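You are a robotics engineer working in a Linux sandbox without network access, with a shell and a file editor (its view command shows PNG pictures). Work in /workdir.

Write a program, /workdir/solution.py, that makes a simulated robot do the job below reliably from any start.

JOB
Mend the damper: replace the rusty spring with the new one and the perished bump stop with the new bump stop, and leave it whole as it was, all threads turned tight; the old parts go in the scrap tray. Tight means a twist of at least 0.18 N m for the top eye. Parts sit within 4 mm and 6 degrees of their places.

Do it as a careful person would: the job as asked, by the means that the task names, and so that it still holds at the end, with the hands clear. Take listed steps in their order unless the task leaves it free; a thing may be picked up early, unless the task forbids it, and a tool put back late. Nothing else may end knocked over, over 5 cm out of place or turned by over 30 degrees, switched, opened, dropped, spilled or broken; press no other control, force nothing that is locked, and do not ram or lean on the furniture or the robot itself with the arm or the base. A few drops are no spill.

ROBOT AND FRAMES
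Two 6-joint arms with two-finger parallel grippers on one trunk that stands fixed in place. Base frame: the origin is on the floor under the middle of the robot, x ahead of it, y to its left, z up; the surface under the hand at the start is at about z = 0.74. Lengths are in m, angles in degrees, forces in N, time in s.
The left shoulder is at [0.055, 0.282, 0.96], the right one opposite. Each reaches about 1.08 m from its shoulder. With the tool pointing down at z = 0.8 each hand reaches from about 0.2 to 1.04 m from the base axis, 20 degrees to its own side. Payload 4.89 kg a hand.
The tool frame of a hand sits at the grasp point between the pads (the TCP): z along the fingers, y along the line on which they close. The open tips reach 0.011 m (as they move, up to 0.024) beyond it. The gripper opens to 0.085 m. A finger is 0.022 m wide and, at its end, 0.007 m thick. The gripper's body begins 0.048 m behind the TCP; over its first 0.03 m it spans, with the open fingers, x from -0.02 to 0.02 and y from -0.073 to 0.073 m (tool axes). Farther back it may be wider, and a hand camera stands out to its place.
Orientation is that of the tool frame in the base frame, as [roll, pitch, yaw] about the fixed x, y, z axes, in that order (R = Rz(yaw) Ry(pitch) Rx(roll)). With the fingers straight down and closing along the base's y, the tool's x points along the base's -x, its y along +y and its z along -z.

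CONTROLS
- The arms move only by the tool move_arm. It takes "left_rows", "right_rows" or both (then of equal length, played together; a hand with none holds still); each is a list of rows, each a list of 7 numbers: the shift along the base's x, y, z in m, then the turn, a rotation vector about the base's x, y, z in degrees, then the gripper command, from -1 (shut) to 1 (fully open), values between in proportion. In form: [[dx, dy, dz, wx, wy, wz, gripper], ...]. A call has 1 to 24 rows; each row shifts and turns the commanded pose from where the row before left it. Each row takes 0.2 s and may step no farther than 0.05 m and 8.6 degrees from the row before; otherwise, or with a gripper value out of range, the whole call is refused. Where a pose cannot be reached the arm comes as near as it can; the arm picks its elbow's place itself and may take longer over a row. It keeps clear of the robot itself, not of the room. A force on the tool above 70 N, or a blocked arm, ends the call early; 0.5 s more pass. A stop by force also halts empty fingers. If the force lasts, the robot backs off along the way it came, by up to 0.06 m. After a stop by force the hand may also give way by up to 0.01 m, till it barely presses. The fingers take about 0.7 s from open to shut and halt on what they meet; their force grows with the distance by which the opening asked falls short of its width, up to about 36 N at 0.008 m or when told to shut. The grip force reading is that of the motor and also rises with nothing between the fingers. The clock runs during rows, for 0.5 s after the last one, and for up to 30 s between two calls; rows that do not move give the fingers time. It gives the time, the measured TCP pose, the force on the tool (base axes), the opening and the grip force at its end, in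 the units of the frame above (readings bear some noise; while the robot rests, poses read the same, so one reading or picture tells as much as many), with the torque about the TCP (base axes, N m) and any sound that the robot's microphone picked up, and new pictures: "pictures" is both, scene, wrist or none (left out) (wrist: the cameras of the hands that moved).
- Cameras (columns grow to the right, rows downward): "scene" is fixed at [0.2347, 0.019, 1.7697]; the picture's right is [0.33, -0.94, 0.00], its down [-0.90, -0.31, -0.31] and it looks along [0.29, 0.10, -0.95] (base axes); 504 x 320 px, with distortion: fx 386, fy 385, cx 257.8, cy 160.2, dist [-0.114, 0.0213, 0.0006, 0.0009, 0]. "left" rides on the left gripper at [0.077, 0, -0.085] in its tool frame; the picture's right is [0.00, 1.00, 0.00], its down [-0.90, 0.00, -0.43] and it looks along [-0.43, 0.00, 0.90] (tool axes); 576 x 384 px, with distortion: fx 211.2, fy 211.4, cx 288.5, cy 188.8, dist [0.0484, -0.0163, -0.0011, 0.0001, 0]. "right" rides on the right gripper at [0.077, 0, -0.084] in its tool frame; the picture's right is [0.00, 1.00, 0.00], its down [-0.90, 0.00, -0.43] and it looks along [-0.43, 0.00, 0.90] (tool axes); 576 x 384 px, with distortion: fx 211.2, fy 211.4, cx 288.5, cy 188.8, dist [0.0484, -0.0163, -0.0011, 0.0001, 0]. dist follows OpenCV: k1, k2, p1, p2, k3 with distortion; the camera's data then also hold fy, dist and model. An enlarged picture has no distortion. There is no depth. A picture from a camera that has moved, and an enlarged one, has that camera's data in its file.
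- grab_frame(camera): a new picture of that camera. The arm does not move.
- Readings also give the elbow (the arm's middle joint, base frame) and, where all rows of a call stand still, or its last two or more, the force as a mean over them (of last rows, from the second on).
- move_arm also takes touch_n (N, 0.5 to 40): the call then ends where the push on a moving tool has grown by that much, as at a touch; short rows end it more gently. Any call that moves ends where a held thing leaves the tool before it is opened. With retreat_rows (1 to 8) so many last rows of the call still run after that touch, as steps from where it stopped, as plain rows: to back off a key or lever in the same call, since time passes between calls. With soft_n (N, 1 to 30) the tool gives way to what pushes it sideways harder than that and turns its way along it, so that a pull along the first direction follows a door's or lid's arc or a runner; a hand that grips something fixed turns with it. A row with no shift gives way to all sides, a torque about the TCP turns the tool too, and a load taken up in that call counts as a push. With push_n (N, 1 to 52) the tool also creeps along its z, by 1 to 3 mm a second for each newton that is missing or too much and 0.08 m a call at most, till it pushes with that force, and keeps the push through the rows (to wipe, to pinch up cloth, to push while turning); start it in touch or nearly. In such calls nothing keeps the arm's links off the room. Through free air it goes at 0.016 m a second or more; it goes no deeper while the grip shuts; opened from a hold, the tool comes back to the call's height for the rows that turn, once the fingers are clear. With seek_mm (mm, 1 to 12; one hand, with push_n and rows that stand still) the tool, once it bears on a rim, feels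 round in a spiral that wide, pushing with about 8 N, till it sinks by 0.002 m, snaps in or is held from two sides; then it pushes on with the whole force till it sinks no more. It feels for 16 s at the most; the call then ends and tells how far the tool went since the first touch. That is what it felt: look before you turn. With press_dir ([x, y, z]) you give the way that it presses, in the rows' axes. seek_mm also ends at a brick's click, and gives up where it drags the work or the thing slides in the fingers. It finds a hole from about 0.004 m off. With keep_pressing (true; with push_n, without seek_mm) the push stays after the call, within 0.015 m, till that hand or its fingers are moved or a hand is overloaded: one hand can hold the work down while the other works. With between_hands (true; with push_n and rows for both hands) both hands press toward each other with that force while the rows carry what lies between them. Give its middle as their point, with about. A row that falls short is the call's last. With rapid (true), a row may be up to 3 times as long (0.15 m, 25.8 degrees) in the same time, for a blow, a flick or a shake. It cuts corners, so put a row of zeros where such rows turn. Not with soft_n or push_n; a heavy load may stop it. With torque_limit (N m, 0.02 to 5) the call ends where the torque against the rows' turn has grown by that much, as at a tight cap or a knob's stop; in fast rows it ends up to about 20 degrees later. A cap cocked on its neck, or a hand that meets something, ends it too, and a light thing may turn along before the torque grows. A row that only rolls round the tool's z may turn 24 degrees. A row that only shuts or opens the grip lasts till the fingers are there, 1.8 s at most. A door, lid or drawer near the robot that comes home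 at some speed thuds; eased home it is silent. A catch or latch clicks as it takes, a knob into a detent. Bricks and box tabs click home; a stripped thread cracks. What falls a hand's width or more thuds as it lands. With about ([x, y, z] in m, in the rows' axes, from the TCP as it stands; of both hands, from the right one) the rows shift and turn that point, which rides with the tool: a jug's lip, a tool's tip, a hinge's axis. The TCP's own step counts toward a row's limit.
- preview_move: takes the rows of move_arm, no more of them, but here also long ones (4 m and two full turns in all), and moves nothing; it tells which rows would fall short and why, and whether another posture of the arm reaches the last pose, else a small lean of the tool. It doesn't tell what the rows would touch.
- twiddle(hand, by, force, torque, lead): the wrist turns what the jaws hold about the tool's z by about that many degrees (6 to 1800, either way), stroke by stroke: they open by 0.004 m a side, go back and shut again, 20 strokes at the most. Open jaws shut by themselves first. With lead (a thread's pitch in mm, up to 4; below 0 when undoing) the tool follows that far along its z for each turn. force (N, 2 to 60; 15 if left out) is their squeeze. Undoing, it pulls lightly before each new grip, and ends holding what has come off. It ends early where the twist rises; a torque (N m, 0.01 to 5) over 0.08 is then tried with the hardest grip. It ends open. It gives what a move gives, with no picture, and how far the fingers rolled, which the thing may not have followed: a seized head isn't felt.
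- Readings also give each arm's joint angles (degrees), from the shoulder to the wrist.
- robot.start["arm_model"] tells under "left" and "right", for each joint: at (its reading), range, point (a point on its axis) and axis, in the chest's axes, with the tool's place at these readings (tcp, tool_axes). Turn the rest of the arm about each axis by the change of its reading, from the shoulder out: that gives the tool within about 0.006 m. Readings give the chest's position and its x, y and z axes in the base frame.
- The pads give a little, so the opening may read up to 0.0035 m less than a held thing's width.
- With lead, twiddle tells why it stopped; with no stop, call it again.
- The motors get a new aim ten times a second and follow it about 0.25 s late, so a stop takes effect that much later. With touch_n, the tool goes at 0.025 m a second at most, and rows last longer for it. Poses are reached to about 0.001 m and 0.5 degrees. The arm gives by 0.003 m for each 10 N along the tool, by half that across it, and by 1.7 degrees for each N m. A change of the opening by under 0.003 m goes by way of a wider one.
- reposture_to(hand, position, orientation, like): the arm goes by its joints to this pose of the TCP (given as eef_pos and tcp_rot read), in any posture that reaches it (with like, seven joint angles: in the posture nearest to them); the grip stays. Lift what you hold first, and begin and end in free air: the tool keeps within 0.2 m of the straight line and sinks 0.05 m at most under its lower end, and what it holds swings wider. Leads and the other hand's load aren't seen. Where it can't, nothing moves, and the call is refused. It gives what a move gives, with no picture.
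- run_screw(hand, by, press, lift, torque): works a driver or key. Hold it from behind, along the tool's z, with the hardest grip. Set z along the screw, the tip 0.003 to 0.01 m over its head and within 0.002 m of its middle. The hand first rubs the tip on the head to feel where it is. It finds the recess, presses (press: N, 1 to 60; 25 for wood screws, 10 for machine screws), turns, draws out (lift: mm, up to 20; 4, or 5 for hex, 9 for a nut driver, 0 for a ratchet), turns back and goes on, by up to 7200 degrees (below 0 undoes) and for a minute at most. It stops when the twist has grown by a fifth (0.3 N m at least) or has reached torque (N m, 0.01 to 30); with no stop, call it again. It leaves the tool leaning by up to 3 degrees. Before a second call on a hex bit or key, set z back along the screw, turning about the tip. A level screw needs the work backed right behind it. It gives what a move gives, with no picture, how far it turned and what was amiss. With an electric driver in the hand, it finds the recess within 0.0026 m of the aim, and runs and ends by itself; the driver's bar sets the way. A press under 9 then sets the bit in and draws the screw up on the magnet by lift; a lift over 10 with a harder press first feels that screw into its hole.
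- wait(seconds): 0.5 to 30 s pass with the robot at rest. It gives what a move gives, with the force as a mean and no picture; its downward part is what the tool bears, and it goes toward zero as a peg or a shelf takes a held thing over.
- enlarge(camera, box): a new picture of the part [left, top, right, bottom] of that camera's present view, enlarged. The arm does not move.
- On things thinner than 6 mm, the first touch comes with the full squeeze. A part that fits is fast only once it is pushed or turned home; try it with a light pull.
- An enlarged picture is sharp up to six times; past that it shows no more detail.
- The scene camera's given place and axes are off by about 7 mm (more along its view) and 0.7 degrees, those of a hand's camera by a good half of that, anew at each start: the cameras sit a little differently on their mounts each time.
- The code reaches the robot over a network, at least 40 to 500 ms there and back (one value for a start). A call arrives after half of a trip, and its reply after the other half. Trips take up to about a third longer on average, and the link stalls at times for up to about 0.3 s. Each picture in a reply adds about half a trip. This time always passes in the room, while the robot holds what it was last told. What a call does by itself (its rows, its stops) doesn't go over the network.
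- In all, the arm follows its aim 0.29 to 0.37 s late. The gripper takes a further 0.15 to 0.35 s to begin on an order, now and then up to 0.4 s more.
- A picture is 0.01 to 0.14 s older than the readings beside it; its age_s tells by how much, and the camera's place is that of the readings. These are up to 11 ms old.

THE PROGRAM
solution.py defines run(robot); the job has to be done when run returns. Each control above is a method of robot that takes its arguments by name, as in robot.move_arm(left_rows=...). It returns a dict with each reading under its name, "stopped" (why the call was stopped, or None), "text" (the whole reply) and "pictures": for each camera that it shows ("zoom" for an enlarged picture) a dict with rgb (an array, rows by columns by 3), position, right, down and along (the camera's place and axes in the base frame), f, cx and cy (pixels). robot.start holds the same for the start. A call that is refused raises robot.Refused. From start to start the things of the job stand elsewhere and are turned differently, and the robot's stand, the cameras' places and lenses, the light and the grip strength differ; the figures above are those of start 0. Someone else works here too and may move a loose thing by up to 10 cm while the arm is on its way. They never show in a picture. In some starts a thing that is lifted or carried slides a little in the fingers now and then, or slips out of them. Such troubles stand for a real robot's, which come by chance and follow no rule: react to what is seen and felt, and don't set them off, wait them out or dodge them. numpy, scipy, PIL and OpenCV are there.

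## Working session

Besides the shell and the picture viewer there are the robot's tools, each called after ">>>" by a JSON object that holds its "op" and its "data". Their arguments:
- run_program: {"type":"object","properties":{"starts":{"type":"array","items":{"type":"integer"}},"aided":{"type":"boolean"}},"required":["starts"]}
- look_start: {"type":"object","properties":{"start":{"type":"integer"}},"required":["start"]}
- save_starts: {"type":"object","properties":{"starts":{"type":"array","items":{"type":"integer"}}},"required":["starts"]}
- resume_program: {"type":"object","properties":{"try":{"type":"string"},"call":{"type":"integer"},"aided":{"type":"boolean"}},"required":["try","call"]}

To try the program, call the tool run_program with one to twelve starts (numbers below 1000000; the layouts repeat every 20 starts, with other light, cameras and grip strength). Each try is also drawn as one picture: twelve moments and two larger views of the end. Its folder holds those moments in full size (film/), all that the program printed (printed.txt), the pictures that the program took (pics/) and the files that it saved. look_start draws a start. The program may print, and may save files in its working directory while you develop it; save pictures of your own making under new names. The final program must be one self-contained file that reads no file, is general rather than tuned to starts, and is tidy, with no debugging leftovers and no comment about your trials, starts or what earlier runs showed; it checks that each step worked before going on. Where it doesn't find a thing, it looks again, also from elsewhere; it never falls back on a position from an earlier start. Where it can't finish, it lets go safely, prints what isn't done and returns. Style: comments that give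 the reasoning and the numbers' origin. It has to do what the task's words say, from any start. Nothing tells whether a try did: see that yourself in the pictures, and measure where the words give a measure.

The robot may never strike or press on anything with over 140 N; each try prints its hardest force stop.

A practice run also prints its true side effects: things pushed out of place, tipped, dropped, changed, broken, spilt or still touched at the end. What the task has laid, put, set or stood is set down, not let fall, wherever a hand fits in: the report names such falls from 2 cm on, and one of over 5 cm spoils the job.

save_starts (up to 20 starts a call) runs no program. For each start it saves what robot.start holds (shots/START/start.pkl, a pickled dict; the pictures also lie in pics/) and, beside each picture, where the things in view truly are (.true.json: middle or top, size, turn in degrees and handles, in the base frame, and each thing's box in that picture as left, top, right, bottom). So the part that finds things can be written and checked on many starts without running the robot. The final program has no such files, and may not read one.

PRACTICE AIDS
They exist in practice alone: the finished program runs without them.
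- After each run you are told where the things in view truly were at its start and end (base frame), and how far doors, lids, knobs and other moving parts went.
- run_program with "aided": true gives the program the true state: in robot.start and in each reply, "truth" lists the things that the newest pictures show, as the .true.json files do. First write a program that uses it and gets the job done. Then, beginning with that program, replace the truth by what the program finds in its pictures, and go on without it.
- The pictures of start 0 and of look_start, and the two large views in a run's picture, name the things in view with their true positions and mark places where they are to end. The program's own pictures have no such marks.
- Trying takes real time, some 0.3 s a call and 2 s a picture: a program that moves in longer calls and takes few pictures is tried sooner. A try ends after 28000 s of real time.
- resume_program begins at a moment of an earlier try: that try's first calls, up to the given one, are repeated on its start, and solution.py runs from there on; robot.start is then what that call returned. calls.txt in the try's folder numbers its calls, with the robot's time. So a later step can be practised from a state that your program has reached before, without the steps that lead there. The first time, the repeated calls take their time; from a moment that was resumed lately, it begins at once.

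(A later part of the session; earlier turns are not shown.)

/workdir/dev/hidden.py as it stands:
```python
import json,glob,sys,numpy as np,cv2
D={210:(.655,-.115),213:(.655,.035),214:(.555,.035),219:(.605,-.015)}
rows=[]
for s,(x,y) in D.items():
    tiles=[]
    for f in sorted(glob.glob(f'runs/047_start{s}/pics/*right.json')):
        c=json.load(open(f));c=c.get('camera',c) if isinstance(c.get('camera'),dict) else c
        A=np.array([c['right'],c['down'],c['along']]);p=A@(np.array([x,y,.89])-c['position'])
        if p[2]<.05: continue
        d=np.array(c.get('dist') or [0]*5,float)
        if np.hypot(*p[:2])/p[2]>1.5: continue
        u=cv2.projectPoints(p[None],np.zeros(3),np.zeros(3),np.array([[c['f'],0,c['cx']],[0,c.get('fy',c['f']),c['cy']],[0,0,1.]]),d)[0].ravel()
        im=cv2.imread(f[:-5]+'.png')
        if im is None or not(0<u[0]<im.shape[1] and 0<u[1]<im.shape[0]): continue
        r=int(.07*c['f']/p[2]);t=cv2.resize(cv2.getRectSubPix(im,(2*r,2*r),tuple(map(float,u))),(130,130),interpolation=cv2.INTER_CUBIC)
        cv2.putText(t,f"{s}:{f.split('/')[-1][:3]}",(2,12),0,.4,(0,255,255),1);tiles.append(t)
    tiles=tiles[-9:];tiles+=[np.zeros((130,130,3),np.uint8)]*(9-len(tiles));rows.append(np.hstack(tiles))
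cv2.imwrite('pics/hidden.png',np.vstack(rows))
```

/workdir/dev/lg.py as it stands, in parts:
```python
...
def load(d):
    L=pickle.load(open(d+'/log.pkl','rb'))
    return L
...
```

>>> {"op": "run_program", "data": {"starts": [240,241,242,243,244,245,246,247,248,249], "aided": false}}

```text
start 240: the program ran to its end; ended at 915 s after 468 calls; force stops 0; side effects: none; picture: runs/052_start240/film.png
truly, at the start (base frame, m): new bump stop middle [0.585, -0.142, 0.75], turned -4.0 degrees; new spring middle [0.49, 0.062, 0.799], turned 68.0 degrees; blue shroud middle [0.555, 0.085, 0.893], turned -90.0 degrees; top eye middle [0.555, 0.085, 0.952], turned -90.0 degrees; rusty spring middle [0.555, 0.085, 0.861], turned -90.0 degrees; scrap top [0.546, 0.274, 0.744], turned -52.0 degrees; plug cap middle [0.555, 0.45, 0.764], turned -90.0 degrees; scrap tray middle [0.546, 0.274, 0.755], turned -52.0 degrees; head nut middle [0.49, 0.44, 0.749], turned -90.0 degrees
truly, at the end (base frame, m): new spring middle [0.555, 0.086, 0.861], turned 172.0 degrees; blue shroud middle [0.555, 0.084, 0.893], turned -179.0 degrees; top eye middle [0.555, 0.085, 0.952], turned -91.0 degrees; rusty spring middle [0.524, 0.262, 0.761], turned 129.0 degrees; perished bump stop middle [0.6, 0.318, 0.754], turned -7.0 degrees; scrap top [0.546, 0.274, 0.744], turned -52.0 degrees; head nut middle [0.49, 0.44, 0.749], turned -90.0 degrees; head nut middle [0.49, 0.49, 0.749], turned -90.0 degrees; wheel hub middle [0.525, -0.445, 0.768], turned -90.0 degrees; head nut middle [0.49, 0.54, 0.749], turned -90.0 degrees; plug cap middle [0.555, 0.45, 0.764], turned -90.0 degrees; head nut middle [0.49, 0.59, 0.749], turned -90.0 degrees;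 rubber bush middle [0.475, -0.315, 0.751], turned -90.0 degrees; hollow dowel middle [0.555, 0.515, 0.748], turned -90.0 degrees; sprocket middle [0.525, -0.61, 0.761], turned -70.0 degrees; rubber bush middle [0.533, -0.315, 0.751], turned -90.0 degrees
The top eye is tightened to 0.42 N m.
The damper is mended and the old parts are in the tray.

start 241: the program ran to its end; ended at 952 s after 491 calls; force stops 0; side effects: none; picture: runs/052_start241/film.png
truly, at the start (base frame, m): new bump stop middle [0.45, -0.007, 0.75], turned -125.0 degrees; new spring middle [0.658, -0.013, 0.799], turned -31.0 degrees; blue shroud middle [0.555, -0.065, 0.893], turned -90.0 degrees; top eye middle [0.555, -0.065, 0.952], turned -90.0 degrees; rusty spring middle [0.555, -0.065, 0.861], turned -90.0 degrees; scrap top [0.524, 0.112, 0.744], turned -87.0 degrees; plug cap middle [0.555, 0.3, 0.764], turned -90.0 degrees; head nut middle [0.49, 0.29, 0.749], turned -90.0 degrees; reed valve middle [0.635, 0.335, 0.771], turned -90.0 degrees; scrap tray middle [0.524, 0.112, 0.755], turned -87.0 degrees; head nut middle [0.49, 0.34, 0.749], turned -90.0 degrees; rubber bush middle [0.533, -0.405, 0.751], turned -90.0 degrees; wheel bearing middle [0.595, -0.4, 0.745], turned -90.0 degrees; damper leaflet middle [0.814, -0.15, 0.873], turned -87.0 degrees; spark plug middle [0.635, 0.405, 0.794], turned -90.0 degrees; spacer tube middle [0.595, -0.465, 0.757], turned -90.0 degrees
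truly, at the end (base frame, m): new bump stop middle [0.555, -0.065, 0.885], turned -96.0 degrees; new spring middle [0.555, -0.064, 0.861], turned 103.0 degrees; spring guide middle [0.555, -0.065, 0.92], turned 179.0 degrees; blue shroud middle [0.554, -0.065, 0.893], turned -177.0 degrees; top eye middle [0.555, -0.065, 0.952], turned 90.0 degrees; rusty spring middle [0.501, 0.107, 0.761], turned 92.0 degrees; perished bump stop middle [0.593, 0.117, 0.754], turned -42.0 degrees; scrap top [0.524, 0.112, 0.744], turned -87.0 degrees; rubber bush middle [0.475, -0.465, 0.751], turned -90.0 degrees; rubber bush middle [0.475, -0.405, 0.751], turned -90.0 degrees; head nut middle [0.49, 0.44, 0.749], turned -90.0 degrees; head nut middle [0.49, 0.39, 0.749], turned -90.0 degrees; rubber bush middle [0.533, -0.465, 0.751], turned -90.0 degrees; head nut middle [0.49, 0.34, 0.749], turned -90.0 degrees; rubber bush middle [0.533, -0.405, 0.751], turned -90.0 degrees; wheel hub middle [0.525, -0.595, 0.768], turned -90.0 degrees
The top eye is tightened to 0.49 N m.
The damper is mended and the old parts are in the tray.

start 242: the program ran to its end; ended at 877 s after 490 calls; force stops 0; side effects: none; picture: runs/052_start242/film.png
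truly, at the start (base frame, m): new bump stop middle [0.473, -0.26, 0.75], turned -21.0 degrees; new spring middle [0.495, -0.149, 0.799], turned 111.0 degrees; blue shroud middle [0.605, -0.065, 0.893], turned -90.0 degrees; top eye middle [0.605, -0.065, 0.952], turned -90.0 degrees; rusty spring middle [0.605, -0.065, 0.861], turned -90.0 degrees; scrap top [0.547, 0.072, 0.744], turned -75.0 degrees; rubber bush middle [0.583, -0.405, 0.751], turned -90.0 degrees; rubber bush middle [0.525, -0.405, 0.751], turned -90.0 degrees; wheel bearing middle [0.645, -0.4, 0.745], turned -90.0 degrees; rubber bush middle [0.583, -0.465, 0.751], turned -90.0 degrees; spacer tube middle [0.645, -0.465, 0.757], turned -90.0 degrees; rubber bush middle [0.525, -0.465, 0.751], turned -90.0 degrees; scrap tray middle [0.547, 0.072, 0.755], turned -75.0 degrees; plug cap middle [0.605, 0.3, 0.764], turned -90.0 degrees; head nut middle [0.54, 0.29, 0.749], turned -90.0 degrees
truly, at the end (base frame, m): new spring middle [0.604, -0.065, 0.861], turned -125.0 degrees; spring guide middle [0.605, -0.065, 0.92], turned 156.0 degrees; blue shroud middle [0.604, -0.065, 0.893], turned 180.0 degrees; top eye middle [0.605, -0.065, 0.952], turned 87.0 degrees; rusty spring middle [0.521, 0.069, 0.761], turned 105.0 degrees; perished bump stop middle [0.615, 0.089, 0.754], turned -29.0 degrees; scrap top [0.547, 0.072, 0.744], turned -75.0 degrees; rubber bush middle [0.525, -0.465, 0.751], turned -90.0 degrees; rubber bush middle [0.525, -0.405, 0.751], turned -90.0 degrees; head nut middle [0.54, 0.44, 0.749], turned -90.0 degrees; head nut middle [0.54, 0.39, 0.749], turned -90.0 degrees; head nut middle [0.54, 0.34, 0.749], turned -90.0 degrees; rubber bush middle [0.583, -0.465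, 0.751], turned -90.0 degrees; rubber bush middle [0.583, -0.405, 0.751], turned -90.0 degrees; wheel hub middle [0.575, -0.595, 0.768], turned -90.0 degrees; head nut middle [0.54, 0.29, 0.749], turned -90.0 degrees
The top eye is tightened to 0.42 N m.
The damper is mended and the old parts are in the tray.

start 243: the program ran to its end; ended at 1180 s after 677 calls; force stops 0; side effects: none; picture: runs/052_start243/film.png
truly, at the start (base frame, m): new bump stop middle [0.72, -0.17, 0.75], turned 72.0 degrees; new spring middle [0.657, -0.217, 0.799], turned 131.0 degrees; blue shroud middle [0.605, -0.115, 0.893], turned -90.0 degrees; top eye middle [0.605, -0.115, 0.952], turned -90.0 degrees; rusty spring middle [0.605, -0.115, 0.861], turned -90.0 degrees; scrap top [0.593, 0.078, 0.744], turned -66.0 degrees; plug cap middle [0.605, 0.25, 0.764], turned -90.0 degrees; head nut middle [0.54, 0.24, 0.749], turned -90.0 degrees; head nut middle [0.54, 0.29, 0.749], turned -90.0 degrees; reed valve middle [0.685, 0.285, 0.771], turned -90.0 degrees; head nut middle [0.54, 0.34, 0.749], turned -90.0 degrees; spark plug middle [0.685, 0.355, 0.794], turned -90.0 degrees; hollow dowel middle [0.605, 0.315, 0.748], turned -90.0 degrees; scrap tray middle [0.593, 0.078, 0.755], turned -66.0 degrees
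truly, at the end (base frame, m): new bump stop middle [0.605, -0.115, 0.885], turned -139.0 degrees; new spring middle [0.605, -0.116, 0.861], turned -82.0 degrees; blue shroud middle [0.604, -0.115, 0.893], turned -152.0 degrees; top eye middle [0.605, -0.115, 0.952], turned -89.0 degrees; rusty spring middle [0.569, 0.071, 0.761], turned 114.0 degrees; perished bump stop middle [0.657, 0.105, 0.754], turned -21.0 degrees; scrap top [0.593, 0.078, 0.744], turned -66.0 degrees; rubber bush middle [0.525, -0.455, 0.751], turned -90.0 degrees; rubber bush middle [0.525, -0.515, 0.751], turned -90.0 degrees; head nut middle [0.54, 0.39, 0.749], turned -90.0 degrees; head nut middle [0.54, 0.34, 0.749], turned -90.0 degrees; rubber bush middle [0.583, -0.455, 0.751], turned -90.0 degrees; rubber bush middle [0.583, -0.515, 0.751], turned -90.0 degrees; head nut middle [0.54, 0.29, 0.749], turned -90.0 degrees; hollow dowel middle [0.605, 0.375, 0.748], turned -90.0 degrees; wheel hub middle [0.575, -0.645, 0.768], turned -90.0 degrees
Going on after a setback: the shroud slipped out of the fingers.
Going on after a setback: the shroud found nothing to rest on.
The top eye is tightened to 0.49 N m.
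The damper is mended and the old parts are in the tray.

start 244: the program ran to its end; ended at 966 s after 512 calls; force stops 0; side effects: none; picture: runs/052_start244/film.png
truly, at the start (base frame, m): new bump stop middle [0.48, -0.027, 0.75], turned -72.0 degrees; new spring middle [0.585, -0.181, 0.799], turned 180.0 degrees; blue shroud middle [0.555, 0.035, 0.893], turned -90.0 degrees; top eye middle [0.555, 0.035, 0.952], turned -90.0 degrees; rusty spring middle [0.555, 0.035, 0.861], turned -90.0 degrees; scrap top [0.526, 0.168, 0.744], turned -61.0 degrees; rubber bush middle [0.533, -0.305, 0.751], turned -90.0 degrees; spacer tube middle [0.595, -0.365, 0.757], turned -90.0 degrees; wheel bearing middle [0.595, -0.3, 0.745], turned -90.0 degrees; scrap tray middle [0.526, 0.168, 0.755], turned -61.0 degrees; rubber bush middle [0.533, -0.365, 0.751], turned -90.0 degrees; rubber bush middle [0.475, -0.305, 0.751], turned -90.0 degrees; rubber bush middle [0.475, -0.365, 0.751], turned -90.0 degrees; plug cap middle [0.555, 0.4, 0.764], turned -90.0 degrees
truly, at the end (base frame, m): new spring middle [0.555, 0.035, 0.861], turned -53.0 degrees; blue shroud middle [0.556, 0.035, 0.893], turned -178.0 degrees; top eye middle [0.555, 0.035, 0.952], turned 89.0 degrees; rusty spring middle [0.508, 0.151, 0.761], turned 120.0 degrees; perished bump stop middle [0.585, 0.204, 0.754], turned -15.0 degrees; scrap top [0.526, 0.168, 0.744], turned -61.0 degrees; head nut middle [0.49, 0.44, 0.749], turned -90.0 degrees; head nut middle [0.49, 0.49, 0.749], turned -90.0 degrees; wheel hub middle [0.525, -0.495, 0.768], turned -90.0 degrees; rubber bush middle [0.475, -0.365, 0.751], turned -90.0 degrees; head nut middle [0.49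, 0.39, 0.749], turned -90.0 degrees; head nut middle [0.49, 0.54, 0.749], turned -90.0 degrees; plug cap middle [0.555, 0.4, 0.764], turned -90.0 degrees; rubber bush middle [0.475, -0.305, 0.751], turned -90.0 degrees; rubber bush middle [0.533, -0.365, 0.751], turned -90.0 degrees; hollow dowel middle [0.555, 0.465, 0.748], turned -90.0 degrees
The top eye is tightened to 0.37 N m.
The damper is mended and the old parts are in the tray.

start 245: the program ran to its end; ended at 1021 s after 522 calls; force stops 0; side effects: none; picture: runs/052_start245/film.png
truly, at the start (base frame, m): new bump stop middle [0.748, 0.038, 0.75], turned 26.0 degrees; new spring middle [0.64, -0.194, 0.799], turned -42.0 degrees; blue shroud middle [0.655, -0.015, 0.893], turned -90.0 degrees; top eye middle [0.655, -0.015, 0.952], turned -90.0 degrees; rusty spring middle [0.655, -0.015, 0.861], turned -90.0 degrees; scrap top [0.592, 0.156, 0.744], turned -100.0 degrees
truly, at the end (base frame, m): new bump stop middle [0.656, -0.015, 0.885], turned 68.0 degrees; new spring middle [0.655, -0.015, 0.861], turned 91.0 degrees; spring guide middle [0.655, -0.015, 0.92], turned -178.0 degrees; blue shroud middle [0.654, -0.015, 0.893], turned 176.0 degrees; top eye middle [0.655, -0.015, 0.952], turned 91.0 degrees; rusty spring middle [0.57, 0.154, 0.761], turned 80.0 degrees; perished bump stop middle [0.662, 0.145, 0.754], turned -145.0 degrees; scrap top [0.592, 0.156, 0.744], turned -100.0 degrees; rubber bush middle [0.575, -0.415, 0.751], turned -90.0 degrees; head nut middle [0.59, 0.44, 0.749], turned -90.0 degrees; head nut middle [0.59, 0.49, 0.749], turned -90.0 degrees; rubber bush middle [0.575, -0.355, 0.751], turned -90.0 degrees; head nut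 middle [0.59, 0.39, 0.749], turned -90.0 degrees; head nut middle [0.59, 0.34, 0.749], turned -90.0 degrees; wheel hub middle [0.625, -0.545, 0.768], turned -90.0 degrees; rubber bush middle [0.633, -0.415, 0.751], turned -90.0 degrees
The top eye is tightened to 0.42 N m.
The damper is mended and the old parts are in the tray.

start 246: the program ran to its end; ended at 1033 s after 505 calls; force stops 0; side effects: none; picture: runs/052_start246/film.png
truly, at the start (base frame, m): new bump stop middle [0.701, 0.041, 0.75], turned 10.0 degrees; new spring middle [0.687, -0.239, 0.799], turned -157.0 degrees; blue shroud middle [0.605, -0.015, 0.893], turned -90.0 degrees; top eye middle [0.605, -0.015, 0.952], turned -90.0 degrees; rusty spring middle [0.605, -0.015, 0.861], turned -90.0 degrees; scrap top [0.533, 0.132, 0.744], turned -68.0 degrees
truly, at the end (base frame, m): new bump stop middle [0.605, -0.015, 0.885], turned 102.0 degrees; new spring middle [0.605, -0.016, 0.861], turned -21.0 degrees; spring guide middle [0.605, -0.016, 0.92], turned -177.0 degrees; blue shroud middle [0.605, -0.015, 0.893], turned -179.0 degrees; top eye middle [0.605, -0.015, 0.952], turned -89.0 degrees; rusty spring middle [0.507, 0.124, 0.761], turned 113.0 degrees; perished bump stop middle [0.597, 0.157, 0.754], turned -23.0 degrees; scrap top [0.533, 0.132, 0.744], turned -68.0 degrees; rubber bush middle [0.525, -0.415, 0.751], turned -90.0 degrees; head nut middle [0.54, 0.44, 0.749], turned -90.0 degrees; head nut middle [0.54, 0.49, 0.749], turned -90.0 degrees; rubber bush middle [0.525, -0.355, 0.751], turned -90.0 degrees; head nut middle [0.54, 0.39, 0.749], turned -90.0 degrees; wheel hub middle [0.575, -0.545, 0.768], turned -90.0 degrees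; head nut middle [0.54, 0.34, 0.749], turned -90.0 degrees; rubber bush middle [0.583, -0.415, 0.751], turned -90.0 degrees
The top eye is tightened to 0.39 N m.
The damper is mended and the old parts are in the tray.

start 247: the program ran to its end; ended at 1263 s after 668 calls; force stops 0; side effects: none; picture: runs/052_start247/film.png
truly, at the start (base frame, m): new bump stop middle [0.768, -0.043, 0.75], turned 10.0 degrees; new spring middle [0.589, -0.116, 0.799], turned -21.0 degrees; blue shroud middle [0.655, -0.015, 0.893], turned -90.0 degrees; top eye middle [0.655, -0.015, 0.952], turned -90.0 degrees; rusty spring middle [0.655, -0.015, 0.861], turned -90.0 degrees; scrap top [0.61, 0.143, 0.744], turned -86.0 degrees; head nut middle [0.59, 0.34, 0.749], turned -90.0 degrees; scrap tray middle [0.61, 0.143, 0.755], turned -86.0 degrees; plug cap middle [0.655, 0.35, 0.764], turned -90.0 degrees; head nut middle [0.59, 0.39, 0.749], turned -90.0 degrees
truly, at the end (base frame, m): new bump stop middle [0.654, -0.015, 0.885], turned 83.0 degrees; new spring middle [0.655, -0.016, 0.861], turned 114.0 degrees; spring guide middle [0.656, -0.015, 0.92], turned -178.0 degrees; blue shroud middle [0.656, -0.016, 0.893], turned 178.0 degrees; top eye middle [0.655, -0.015, 0.952], turned -90.0 degrees; rusty spring middle [0.584, 0.144, 0.761], turned 94.0 degrees; perished bump stop middle [0.677, 0.146, 0.754], turned -41.0 degrees; scrap top [0.61, 0.143, 0.744], turned -86.0 degrees; rubber bush middle [0.575, -0.415, 0.751], turned -90.0 degrees; head nut middle [0.59, 0.44, 0.749], turned -90.0 degrees; head nut middle [0.59, 0.49, 0.749], turned -90.0 degrees; rubber bush middle [0.575, -0.355, 0.751], turned -90.0 degrees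; head nut middle [0.59, 0.39, 0.749], turned -90.0 degrees; head nut middle [0.59, 0.34, 0.749], turned -90.0 degrees; wheel hub middle [0.625, -0.545, 0.768], turned -90.0 degrees; rubber bush middle [0.633, -0.415, 0.751], turned -90.0 degrees
The top eye is tightened to 0.31 N m.
The top eye is tightened to 0.46 N m.
The damper is mended and the old parts are in the tray.

start 248: the program ran to its end; ended at 1025 s after 492 calls; force stops 0; side effects: none; picture: runs/052_start248/film.png
truly, at the start (base frame, m): new bump stop middle [0.612, -0.147, 0.75], turned -156.0 degrees; new spring middle [0.712, -0.162, 0.799], turned -157.0 degrees; blue shroud middle [0.605, -0.015, 0.893], turned -90.0 degrees; top eye middle [0.605, -0.015, 0.952], turned -90.0 degrees; rusty spring middle [0.605, -0.015, 0.861], turned -90.0 degrees; scrap top [0.525, 0.174, 0.744], turned -85.0 degrees; scrap tray middle [0.525, 0.174, 0.755], turned -85.0 degrees; plug cap middle [0.605, 0.35, 0.764], turned -90.0 degrees; head nut middle [0.54, 0.34, 0.749], turned -90.0 degrees
truly, at the end (base frame, m): new bump stop middle [0.605, -0.015, 0.885], turned -97.0 degrees; new spring middle [0.606, -0.015, 0.861], turned -20.0 degrees; spring guide middle [0.605, -0.016, 0.92], turned -174.0 degrees; blue shroud middle [0.606, -0.015, 0.893], turned -178.0 degrees; top eye middle [0.605, -0.015, 0.952], turned 90.0 degrees; rusty spring middle [0.5, 0.166, 0.761], turned 95.0 degrees; perished bump stop middle [0.594, 0.183, 0.754], turned -40.0 degrees; scrap top [0.525, 0.174, 0.744], turned -85.0 degrees; rubber bush middle [0.525, -0.415, 0.751], turned -90.0 degrees; head nut middle [0.54, 0.44, 0.749], turned -90.0 degrees; head nut middle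 [0.54, 0.49, 0.749], turned -90.0 degrees; head nut middle [0.54, 0.39, 0.749], turned -90.0 degrees; rubber bush middle [0.525, -0.355, 0.751], turned -90.0 degrees; wheel hub middle [0.575, -0.545, 0.768], turned -90.0 degrees; head nut middle [0.54, 0.34, 0.749], turned -90.0 degrees; rubber bush middle [0.583, -0.415, 0.751], turned -90.0 degrees
The top eye is tightened to 0.41 N m.
The damper is mended and the old parts are in the tray.

start 249: the program ran to its end; ended at 1201 s after 559 calls; force stops 0; side effects: none; picture: runs/052_start249/film.png
truly, at the start (base frame, m): new bump stop middle [0.46, 0.003, 0.75], turned 163.0 degrees; new spring middle [0.403, -0.022, 0.799], turned 20.0 degrees; blue shroud middle [0.555, 0.035, 0.893], turned -90.0 degrees; top eye middle [0.555, 0.035, 0.952], turned -90.0 degrees; rusty spring middle [0.555, 0.035, 0.861], turned -90.0 degrees; scrap top [0.532, 0.179, 0.744], turned -107.0 degrees; plug cap middle [0.555, 0.4, 0.764], turned -90.0 degrees
truly, at the end (base frame, m): new bump stop middle [0.555, 0.035, 0.885], turned 43.0 degrees; new spring middle [0.555, 0.035, 0.861], turned 155.0 degrees; spring guide middle [0.555, 0.035, 0.92], turned 95.0 degrees; blue shroud middle [0.555, 0.035, 0.893], turned -178.0 degrees; top eye middle [0.555, 0.035, 0.952], turned 91.0 degrees; rusty spring middle [0.509, 0.189, 0.761], turned 73.0 degrees; perished bump stop middle [0.597, 0.159, 0.754], turned -152.0 degrees; scrap top [0.532, 0.179, 0.744], turned -107.0 degrees; head nut middle [0.49, 0.44, 0.749], turned -90.0 degrees; head nut middle [0.49, 0.49, 0.749], turned -90.0 degrees; wheel hub middle [0.525, -0.495, 0.768], turned -90.0 degrees; rubber bush middle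 [0.475, -0.365, 0.751], turned -90.0 degrees; head nut middle [0.49, 0.39, 0.749], turned -90.0 degrees; head nut middle [0.49, 0.54, 0.749], turned -90.0 degrees; plug cap middle [0.555, 0.4, 0.764], turned -90.0 degrees; rubber bush middle [0.475, -0.305, 0.751], turned -90.0 degrees
Going on after a setback: the spring guide is no longer where it was.
The top eye is tightened to 0.46 N m.
The damper is mended and the old parts are in the tray.
```

```bash
cd /workdir && sed -e 's/^D=.*/D={240:(.555,.085),242:(.605,-.065),243:(.605,-.115),244:(.555,.035)}/; s/047_start/052_start/' dev/hidden.py > dev/hidden2.py && python dev/hidden2.py; ls runs/052_start243/film
```

```text
00_0s.png
01_38s.png
02_88s.png
03_134s.png
04_189s.png
05_266s.png
06_415s.png
07_581s.png
08_719s.png
09_844s.png
10_1044s.png
11_1180s.png
```

View /workdir/pics/hidden.png

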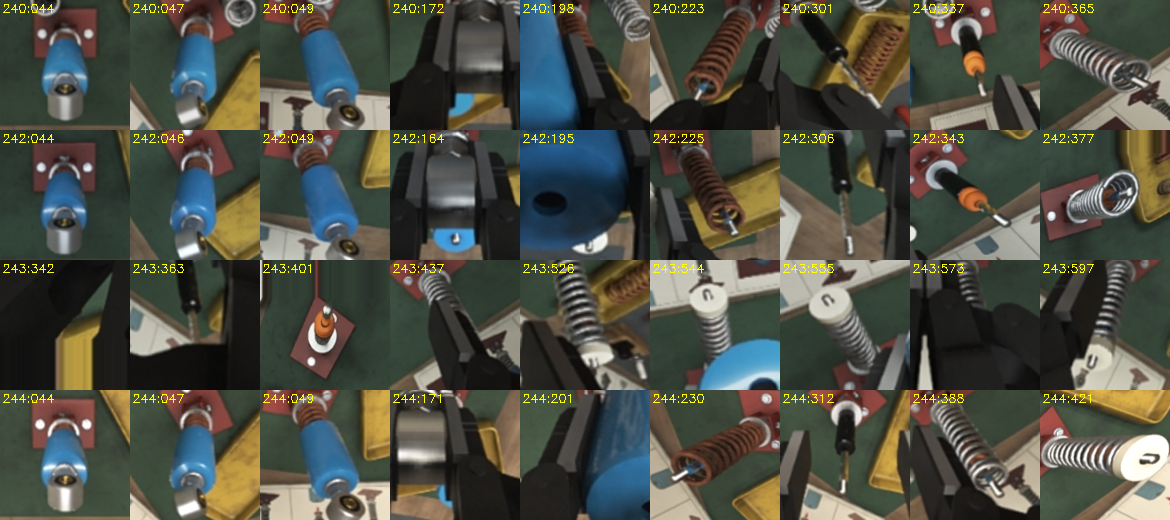

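View /workdir/runs/052_start243/film.png

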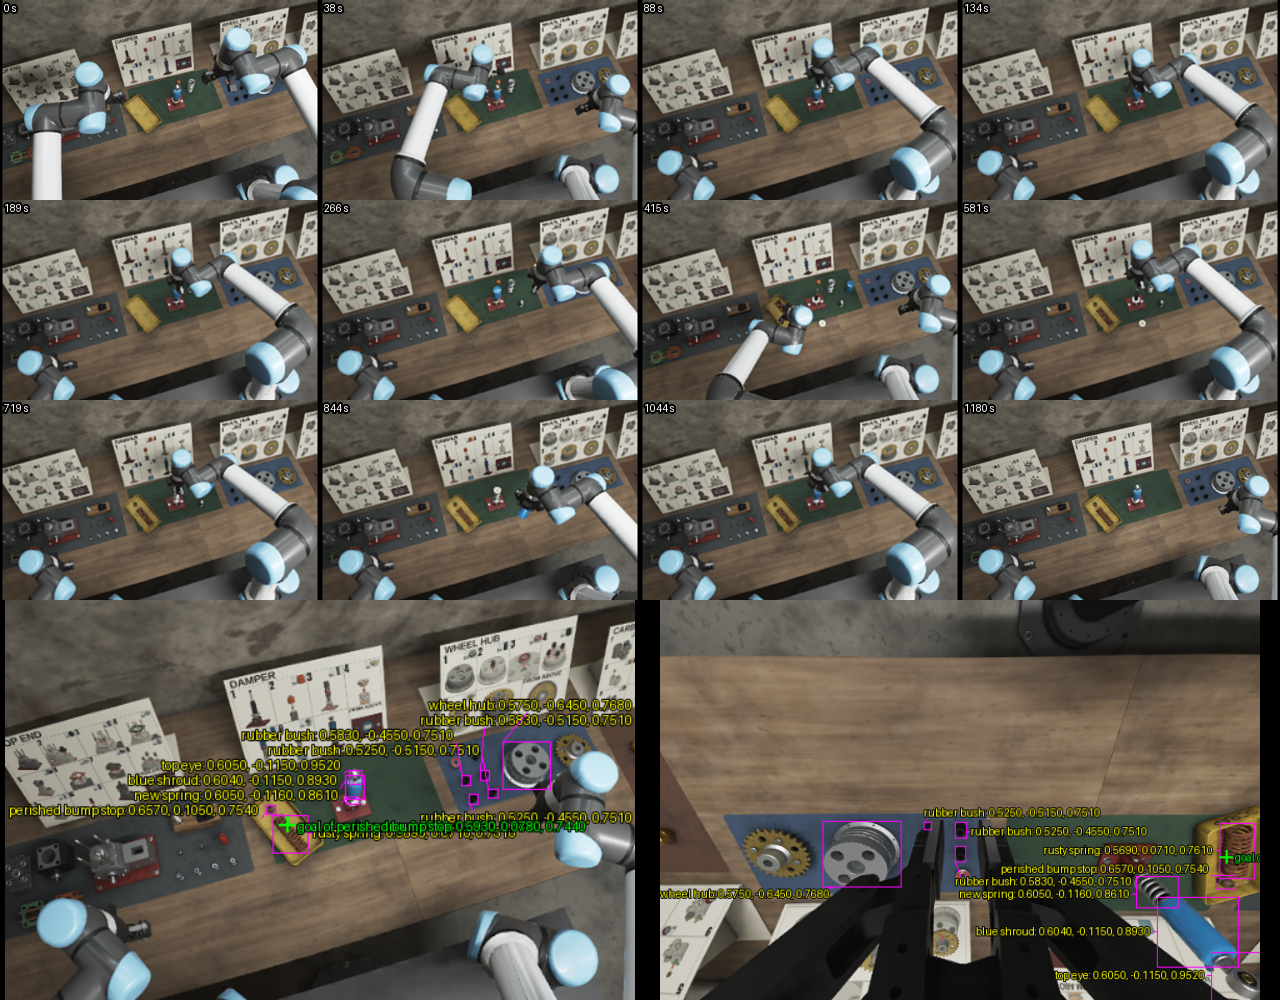

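```bash
cd /workdir && cmp solution.py dev/final_v8.py && python - <<'E'
import json,glob,numpy as np,cv2
tiles=[]
for n in ('388','421'):
    f=glob.glob(f'runs/052_start244/pics/{n}_right.json')[0];c=json.load(open(f))
    A=np.array([c['right'],c['down'],c['along']]);p=A@(np.array([.555,.035,.885])-c['position'])
    u=cv2.projectPoints(p[None],np.zeros(3),np.zeros(3),np.array([[c['f'],0,c['cx']],[0,c['fy'],c['cy']],[0,0,1.]]),np.array(c['dist'],float))[0].ravel()
    r=int(.045*c['f']/p[2]);tiles.append(cv2.resize(cv2.getRectSubPix(cv2.imread(f[:-5]+'.png'),(2*r,2*r),tuple(map(float,u))),(320,320),interpolation=cv2.INTER_CUBIC))
e=cv2.imread(sorted(glob.glob('runs/052_start244/film/*.png'))[-1]);tiles.append(cv2.resize(e,(int(e.shape[1]*320/e.shape[0]),320)))
cv2.imwrite('pics/h244.png',np.hstack(tiles))
E
```

```text
(no output)
```

View /workdir/pics/h244.png

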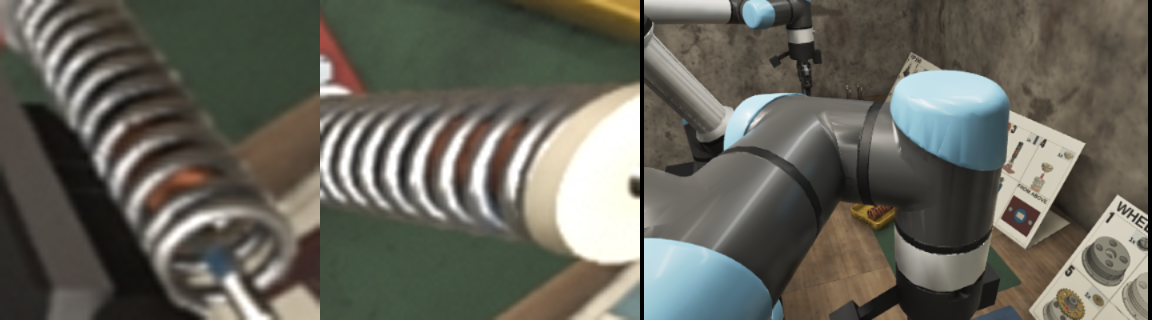

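>>> {"op": "run_program", "data": {"starts": [250,251,252,253,254,255,256,257,258,259], "aided": false}}

```text
start 250: the program ran to its end; ended at 1401 s after 683 calls; force stops 0; side effects: none; picture: runs/053_start250/film.png
truly, at the start (base frame, m): new bump stop middle [0.541, -0.071, 0.75], turned -85.0 degrees; new spring middle [0.646, -0.207, 0.799], turned -30.0 degrees; blue shroud middle [0.655, -0.115, 0.893], turned -90.0 degrees; top eye middle [0.655, -0.115, 0.952], turned -90.0 degrees; rusty spring middle [0.655, -0.115, 0.861], turned -90.0 degrees; scrap top [0.66, 0.082, 0.744], turned -83.0 degrees
truly, at the end (base frame, m): new spring middle [0.655, -0.115, 0.861], turned 104.0 degrees; blue shroud middle [0.655, -0.115, 0.893], turned 178.0 degrees; top eye middle [0.655, -0.115, 0.952], turned 92.0 degrees; rusty spring middle [0.636, 0.086, 0.761], turned 97.0 degrees; perished bump stop middle [0.731, 0.093, 0.754], turned -38.0 degrees; scrap top [0.66, 0.082, 0.744], turned -83.0 degrees; rubber bush middle [0.575, -0.455, 0.751], turned -90.0 degrees; rubber bush middle [0.575, -0.515, 0.751], turned -90.0 degrees; head nut middle [0.59, 0.39, 0.749], turned -90.0 degrees; head nut middle [0.59, 0.34, 0.749], turned -90.0 degrees; rubber bush middle [0.633, -0.455, 0.751], turned -90.0 degrees; rubber bush middle [0.633, -0.515, 0.751], turned -90.0 degrees; head nut middle [0.59, 0.29, 0.749], turned -90.0 degrees; hollow dowel middle [0.655, 0.375, 0.748], turned -90.0 degrees; wheel hub middle [0.625, -0.645, 0.768], turned -90.0 degrees; head nut middle [0.59, 0.24, 0.749], turned -90.0 degrees
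Going on after a setback: the new bump stop is no longer where it was.
The top eye is tightened to 0.34 N m.
The top eye is tightened to 0.35 N m.
The damper is mended and the old parts are in the tray.

start 251: the program ran to its end; ended at 941 s after 531 calls; force stops 0; side effects: none; picture: runs/053_start251/film.png
truly, at the start (base frame, m): new bump stop middle [0.466, -0.17, 0.75], turned -140.0 degrees; new spring middle [0.524, -0.181, 0.799], turned 179.0 degrees; blue shroud middle [0.605, -0.115, 0.893], turned -90.0 degrees; top eye middle [0.605, -0.115, 0.952], turned -90.0 degrees; rusty spring middle [0.605, -0.115, 0.861], turned -90.0 degrees; scrap top [0.52, 0.057, 0.744], turned -84.0 degrees; rubber bush middle [0.525, -0.455, 0.751], turned -90.0 degrees; rubber bush middle [0.583, -0.455, 0.751], turned -90.0 degrees; rubber bush middle [0.525, -0.515, 0.751], turned -90.0 degrees
truly, at the end (base frame, m): new bump stop middle [0.605, -0.115, 0.885], turned -23.0 degrees; new spring middle [0.605, -0.114, 0.861], turned -48.0 degrees; spring guide middle [0.605, -0.115, 0.92], turned -178.0 degrees; blue shroud middle [0.605, -0.114, 0.893], turned -180.0 degrees; top eye middle [0.605, -0.115, 0.952], turned -88.0 degrees; rusty spring middle [0.497, 0.057, 0.761], turned 97.0 degrees; perished bump stop middle [0.591, 0.066, 0.754], turned -39.0 degrees; scrap top [0.52, 0.057, 0.744], turned -84.0 degrees; rubber bush middle [0.525, -0.455, 0.751], turned -90.0 degrees; rubber bush middle [0.525, -0.515, 0.751], turned -90.0 degrees; head nut middle [0.54, 0.39, 0.749], turned -90.0 degrees; head nut middle [0.54, 0.34, 0.749], turned -90.0 degrees; rubber bush middle [0.583, -0.455, 0.751], turned -90.0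 degrees; rubber bush middle [0.583, -0.515, 0.751], turned -90.0 degrees; head nut middle [0.54, 0.29, 0.749], turned -90.0 degrees; hollow dowel middle [0.605, 0.375, 0.748], turned -90.0 degrees
The top eye is tightened to 0.38 N m.
The damper is mended and the old parts are in the tray.

start 252: the program ran to its end; ended at 874 s after 480 calls; force stops 0; side effects: none; picture: runs/053_start252/film.png
truly, at the start (base frame, m): new bump stop middle [0.743, -0.043, 0.75], turned -98.0 degrees; new spring middle [0.471, -0.123, 0.799], turned -50.0 degrees; blue shroud middle [0.605, -0.065, 0.893], turned -90.0 degrees; top eye middle [0.605, -0.065, 0.952], turned -90.0 degrees; rusty spring middle [0.605, -0.065, 0.861], turned -90.0 degrees; scrap top [0.673, 0.088, 0.744], turned -115.0 degrees
truly, at the end (base frame, m): new bump stop middle [0.606, -0.065, 0.885], turned -82.0 degrees; new spring middle [0.606, -0.065, 0.861], turned 85.0 degrees; spring guide middle [0.606, -0.065, 0.92], turned 179.0 degrees; blue shroud middle [0.606, -0.066, 0.893], turned 179.0 degrees; top eye middle [0.605, -0.065, 0.952], turned 89.0 degrees; rusty spring middle [0.652, 0.103, 0.761], turned 66.0 degrees; perished bump stop middle [0.737, 0.06, 0.754], turned -160.0 degrees; scrap top [0.673, 0.088, 0.744], turned -115.0 degrees; rubber bush middle [0.525, -0.465, 0.751], turned -90.0 degrees; rubber bush middle [0.525, -0.405, 0.751], turned -90.0 degrees; head nut middle [0.54, 0.44, 0.749], turned -90.0 degrees; head nut middle [0.54, 0.39, 0.749], turned -90.0 degrees; head nut middle [0.54, 0.34, 0.749], turned -90.0 degrees; rubber bush middle [0.583, -0.465, 0.751], turned -90.0 degrees; rubber bush middle [0.583, -0.405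, 0.751], turned -90.0 degrees; wheel hub middle [0.575, -0.595, 0.768], turned -90.0 degrees
The top eye is tightened to 0.32 N m.
The damper is mended and the old parts are in the tray.

start 253: the program ran to its end; ended at 1165 s after 646 calls; force stops 0; side effects: none; picture: runs/053_start253/film.png
truly, at the start (base frame, m): new bump stop middle [0.657, -0.171, 0.75], turned -23.0 degrees; new spring middle [0.592, 0.069, 0.799], turned -126.0 degrees; blue shroud middle [0.655, 0.035, 0.893], turned -90.0 degrees; top eye middle [0.655, 0.035, 0.952], turned -90.0 degrees; rusty spring middle [0.655, 0.035, 0.861], turned -90.0 degrees; scrap top [0.691, 0.2, 0.744], turned -67.0 degrees
truly, at the end (base frame, m): new spring middle [0.656, 0.035, 0.861], turned 22.0 degrees; blue shroud middle [0.655, 0.034, 0.893], turned -179.0 degrees; top eye middle [0.655, 0.035, 0.952], turned -91.0 degrees; rusty spring middle [0.666, 0.193, 0.761], turned 113.0 degrees; perished bump stop middle [0.755, 0.226, 0.754], turned -22.0 degrees; scrap top [0.691, 0.2, 0.744], turned -67.0 degrees; rubber bush middle [0.575, -0.365, 0.751], turned -90.0 degrees; head nut middle [0.59, 0.44, 0.749], turned -90.0 degrees; head nut middle [0.59, 0.49, 0.749], turned -90.0 degrees; head nut middle [0.59, 0.39, 0.749], turned -90.0 degrees; head nut middle [0.59, 0.54, 0.749], turned -90.0 degrees; wheel hub middle [0.625, -0.495, 0.768], turned -90.0 degrees; rubber bush middle [0.575, -0.305, 0.751], turned -90.0 degrees; plug cap middle [0.655, 0.4, 0.764], turned -90.0 degrees; rubber bush middle [0.633, -0.365, 0.751], turned -90.0 degrees; hollow dowel middle [0.655, 0.465, 0.748], turned -90.0 degrees
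The top eye is tightened to 0.31 N m.
The top eye is tightened to 0.33 N m.
The damper is mended and the old parts are in the tray.

start 254: the program ran to its end; ended at 998 s after 540 calls; force stops 0; side effects: none; picture: runs/053_start254/film.png
truly, at the start (base frame, m): new bump stop middle [0.669, -0.076, 0.75], turned 108.0 degrees; new spring middle [0.613, 0.007, 0.799], turned -96.0 degrees; blue shroud middle [0.555, 0.035, 0.893], turned -90.0 degrees; top eye middle [0.555, 0.035, 0.952], turned -90.0 degrees; rusty spring middle [0.555, 0.035, 0.861], turned -90.0 degrees; scrap top [0.555, 0.21, 0.744], turned -71.0 degrees; plug cap middle [0.555, 0.4, 0.764], turned -90.0 degrees; scrap tray middle [0.555, 0.21, 0.755], turned -71.0 degrees; head nut middle [0.49, 0.39, 0.749], turned -90.0 degrees
truly, at the end (base frame, m): new bump stop middle [0.556, 0.035, 0.885], turned -169.0 degrees; new spring middle [0.555, 0.034, 0.861], turned -127.0 degrees; blue shroud middle [0.556, 0.034, 0.893], turned -176.0 degrees; top eye middle [0.555, 0.035, 0.952], turned 89.0 degrees; rusty spring middle [0.533, 0.197, 0.761], turned 110.0 degrees; perished bump stop middle [0.619, 0.234, 0.754], turned -26.0 degrees; scrap top [0.555, 0.21, 0.744], turned -71.0 degrees; head nut middle [0.49, 0.44, 0.749], turned -90.0 degrees; head nut middle [0.49, 0.49, 0.749], turned -90.0 degrees; head nut middle [0.49, 0.39, 0.749], turned -90.0 degrees; wheel hub middle [0.525, -0.495, 0.768], turned -90.0 degrees; rubber bush middle [0.475, -0.365, 0.751], turned -90.0 degrees; head nut middle [0.49, 0.54, 0.749], turned -90.0 degrees; plug cap middle [0.555, 0.4, 0.764], turned -90.0 degrees; hollow dowel middle [0.555, 0.465,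 0.748], turned -90.0 degrees; rubber bush middle [0.475, -0.305, 0.751], turned -90.0 degrees
Going on after a setback: the spring guide is no longer where it was.
The top eye is tightened to 0.38 N m.
The damper is mended and the old parts are in the tray.

start 255: the program ran to its end; ended at 891 s after 510 calls; force stops 0; side effects: none; picture: runs/053_start255/film.png
truly, at the start (base frame, m): new bump stop middle [0.487, -0.165, 0.75], turned 89.0 degrees; new spring middle [0.505, -0.073, 0.799], turned -135.0 degrees; blue shroud middle [0.555, 0.035, 0.893], turned -90.0 degrees; top eye middle [0.555, 0.035, 0.952], turned -90.0 degrees; rusty spring middle [0.555, 0.035, 0.861], turned -90.0 degrees; scrap top [0.537, 0.244, 0.744], turned -112.0 degrees; scrap tray middle [0.537, 0.244, 0.755], turned -112.0 degrees
truly, at the end (base frame, m): new spring middle [0.556, 0.035, 0.861], turned -1.0 degrees; spring guide middle [0.556, 0.035, 0.92], turned -175.0 degrees; blue shroud middle [0.556, 0.034, 0.893], turned -179.0 degrees; top eye middle [0.555, 0.035, 0.952], turned 89.0 degrees; rusty spring middle [0.514, 0.257, 0.761], turned 68.0 degrees; perished bump stop middle [0.602, 0.216, 0.754], turned -157.0 degrees; scrap top [0.537, 0.244, 0.744], turned -112.0 degrees; head nut middle [0.49, 0.44, 0.749], turned -90.0 degrees; wheel hub middle [0.525, -0.495, 0.768], turned -90.0 degrees; rubber bush middle [0.475, -0.365, 0.751], turned -90.0 degrees; head nut middle [0.49, 0.39, 0.749], turned -90.0 degrees; plug cap middle [0.555, 0.4, 0.764], turned -90.0 degrees; rubber bush middle [0.475, -0.305, 0.751], turned -90.0 degrees; rubber bush middle [0.533, -0.365, 0.751], turned -90.0 degrees; hollow dowel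 middle [0.555, 0.465, 0.748], turned -90.0 degrees; hollow dowel middle [0.555, 0.525, 0.748], turned -90.0 degrees
The top eye is tightened to 0.52 N m.
The damper is mended and the old parts are in the tray.

start 256: the program ran to its end; ended at 843 s after 470 calls; force stops 0; side effects: none; picture: runs/053_start256/film.png
truly, at the start (base frame, m): new bump stop middle [0.571, -0.181, 0.75], turned -117.0 degrees; new spring middle [0.652, -0.042, 0.799], turned 147.0 degrees; blue shroud middle [0.555, 0.035, 0.893], turned -90.0 degrees; top eye middle [0.555, 0.035, 0.952], turned -90.0 degrees; rusty spring middle [0.555, 0.035, 0.861], turned -90.0 degrees; scrap top [0.441, 0.191, 0.744], turned -84.0 degrees; rubber bush middle [0.533, -0.305, 0.751], turned -90.0 degrees; rubber bush middle [0.475, -0.305, 0.751], turned -90.0 degrees; wheel bearing middle [0.595, -0.3, 0.745], turned -90.0 degrees
truly, at the end (base frame, m): new bump stop middle [0.555, 0.035, 0.885], turned 20.0 degrees; new spring middle [0.556, 0.034, 0.861], turned -78.0 degrees; spring guide middle [0.555, 0.034, 0.92], turned -164.0 degrees; blue shroud middle [0.555, 0.034, 0.893], turned 180.0 degrees; top eye middle [0.555, 0.035, 0.952], turned 90.0 degrees; rusty spring middle [0.415, 0.192, 0.761], turned 95.0 degrees; perished bump stop middle [0.512, 0.197, 0.754], turned -39.0 degrees; scrap top [0.441, 0.191, 0.744], turned -84.0 degrees; head nut middle [0.49, 0.44, 0.749], turned -90.0 degrees; head nut middle [0.49, 0.49, 0.749], turned -90.0 degrees; wheel hub middle [0.525, -0.495, 0.768], turned -90.0 degrees; rubber bush middle [0.475, -0.365, 0.751], turned -90.0 degrees; head nut middle [0.49, 0.39, 0.749], turned -90.0 degrees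; head nut middle [0.49, 0.54, 0.749], turned -90.0 degrees; plug cap middle [0.555, 0.4, 0.764], turned -90.0 degrees; rubber bush middle [0.475, -0.305, 0.751], turned -90.0 degrees
The top eye is tightened to 0.34 N m.
The damper is mended and the old parts are in the tray.

start 257: the program ran to its end; ended at 884 s after 471 calls; force stops 0; side effects: none; picture: runs/053_start257/film.png
truly, at the start (base frame, m): new bump stop middle [0.47, -0.047, 0.75], turned 40.0 degrees; new spring middle [0.563, -0.17, 0.799], turned -179.0 degrees; blue shroud middle [0.555, -0.065, 0.893], turned -90.0 degrees; top eye middle [0.555, -0.065, 0.952], turned -90.0 degrees; rusty spring middle [0.555, -0.065, 0.861], turned -90.0 degrees; scrap top [0.506, 0.114, 0.744], turned -108.0 degrees; plug cap middle [0.555, 0.3, 0.764], turned -90.0 degrees; reed valve middle [0.635, 0.335, 0.771], turned -90.0 degrees; rubber bush middle [0.533, -0.405, 0.751], turned -90.0 degrees; spark plug middle [0.635, 0.405, 0.794], turned -90.0 degrees; head nut middle [0.49, 0.29, 0.749], turned -90.0 degrees; rubber bush middle [0.475, -0.405, 0.751], turned -90.0 degrees; wheel bearing middle [0.595, -0.4, 0.745], turned -90.0 degrees; spacer tube middle [0.595, -0.465, 0.757], turned -90.0 degrees
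truly, at the end (base frame, m): new bump stop middle [0.555, -0.065, 0.885], turned 112.0 degrees; new spring middle [0.554, -0.064, 0.861], turned -54.0 degrees; spring guide middle [0.555, -0.064, 0.92], turned -159.0 degrees; blue shroud middle [0.554, -0.064, 0.893], turned 179.0 degrees; top eye middle [0.555, -0.065, 0.952], turned 90.0 degrees; rusty spring middle [0.484, 0.125, 0.761], turned 72.0 degrees; perished bump stop middle [0.571, 0.092, 0.754], turned -153.0 degrees; scrap top [0.506, 0.114, 0.744], turned -108.0 degrees; rubber bush middle [0.475, -0.465, 0.751], turned -90.0 degrees; rubber bush middle [0.475, -0.405, 0.751], turned -90.0 degrees; head nut middle [0.49, 0.44, 0.749], turned -90.0 degrees; head nut middle [0.49, 0.39, 0.749], turned -90.0 degrees; rubber bush middle [0.533, -0.465, 0.751], turned -90.0 degrees; head nut middle [0.49, 0.34, 0.749], turned -90.0 degrees; rubber bush middle [0.533, -0.405, 0.751], turned -90.0 degrees; wheel hub middle [0.525, -0.595, 0.768], turned -90.0 degrees
The top eye is tightened to 0.33 N m.
The damper is mended and the old parts are in the tray.

start 258: the program ran to its end; ended at 1618 s after 847 calls; force stops 0; side effects: none; picture: runs/053_start258/film.png
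truly, at the start (base frame, m): new bump stop middle [0.564, -0.141, 0.75], turned -89.0 degrees; new spring middle [0.666, -0.159, 0.799], turned -153.0 degrees; blue shroud middle [0.605, -0.015, 0.893], turned -90.0 degrees; top eye middle [0.605, -0.015, 0.952], turned -90.0 degrees; rusty spring middle [0.605, -0.015, 0.861], turned -90.0 degrees; scrap top [0.586, 0.187, 0.744], turned -110.0 degrees
truly, at the end (base frame, m): new bump stop middle [0.604, -0.015, 0.885], turned -24.0 degrees; new spring middle [0.604, -0.015, 0.861], turned -20.0 degrees; spring guide middle [0.605, -0.015, 0.92], turned -175.0 degrees; blue shroud middle [0.605, -0.016, 0.893], turned 176.0 degrees; top eye middle [0.605, -0.015, 0.952], turned 19.0 degrees; rusty spring middle [0.565, 0.199, 0.761], turned 70.0 degrees; perished bump stop middle [0.652, 0.163, 0.754], turned -156.0 degrees; scrap top [0.586, 0.187, 0.744], turned -110.0 degrees; rubber bush middle [0.525, -0.415, 0.751], turned -90.0 degrees; head nut middle [0.54, 0.44, 0.749], turned -90.0 degrees; head nut middle [0.54, 0.49, 0.749], turned -90.0 degrees; head nut middle [0.54, 0.39, 0.749], turned -90.0 degrees; rubber bush middle [0.525, -0.355, 0.751], turned -90.0 degrees; wheel hub middle [0.575, -0.545, 0.768], turned -90.0 degrees; head nut middle [0.54, 0.34, 0.749], turned -90.0 degrees; rubber bush middle [0.583, -0.415, 0.751], turned -90.0 degrees
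Going on after a setback: the new bump stop is no longer where it was.
The top eye is tightened to 0.62 N m.
The top eye is tightened to 0.67 N m.
The top eye is tightened to 0.35 N m.
The damper is mended and the old parts are in the tray.

start 259: the program ran to its end; ended at 958 s after 458 calls; force stops 0; side effects: none; picture: runs/053_start259/film.png
truly, at the start (base frame, m): new bump stop middle [0.446, -0.145, 0.75], turned -47.0 degrees; new spring middle [0.605, -0.132, 0.799], turned -26.0 degrees; blue shroud middle [0.605, -0.015, 0.893], turned -90.0 degrees; top eye middle [0.605, -0.015, 0.952], turned -90.0 degrees; rusty spring middle [0.605, -0.015, 0.861], turned -90.0 degrees; scrap top [0.637, 0.14, 0.744], turned -80.0 degrees
truly, at the end (base frame, m): new spring middle [0.604, -0.015, 0.861], turned 109.0 degrees; blue shroud middle [0.605, -0.014, 0.893], turned -169.0 degrees; top eye middle [0.605, -0.015, 0.952], turned -91.0 degrees; rusty spring middle [0.611, 0.14, 0.761], turned 100.0 degrees; perished bump stop middle [0.704, 0.15, 0.754], turned -36.0 degrees; scrap top [0.637, 0.14, 0.744], turned -80.0 degrees; rubber bush middle [0.525, -0.415, 0.751], turned -90.0 degrees; head nut middle [0.54, 0.44, 0.749], turned -90.0 degrees; head nut middle [0.54, 0.49, 0.749], turned -90.0 degrees; head nut middle [0.54, 0.39, 0.749], turned -90.0 degrees; rubber bush middle [0.525, -0.355, 0.751], turned -90.0 degrees; wheel hub middle [0.575, -0.545, 0.768], turned -90.0 degrees; head nut middle [0.54, 0.34, 0.749], turned -90.0 degrees; rubber bush middle [0.583, -0.415, 0.751], turned -90.0 degrees; rubber bush middle [0.583, -0.355, 0.751], turned -90.0 degrees; hollow dowel middle [0.605, 0.475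, 0.748], turned -90.0 degrees
The top eye is tightened to 0.49 N m.
The damper is mended and the old parts are in the tray.
```

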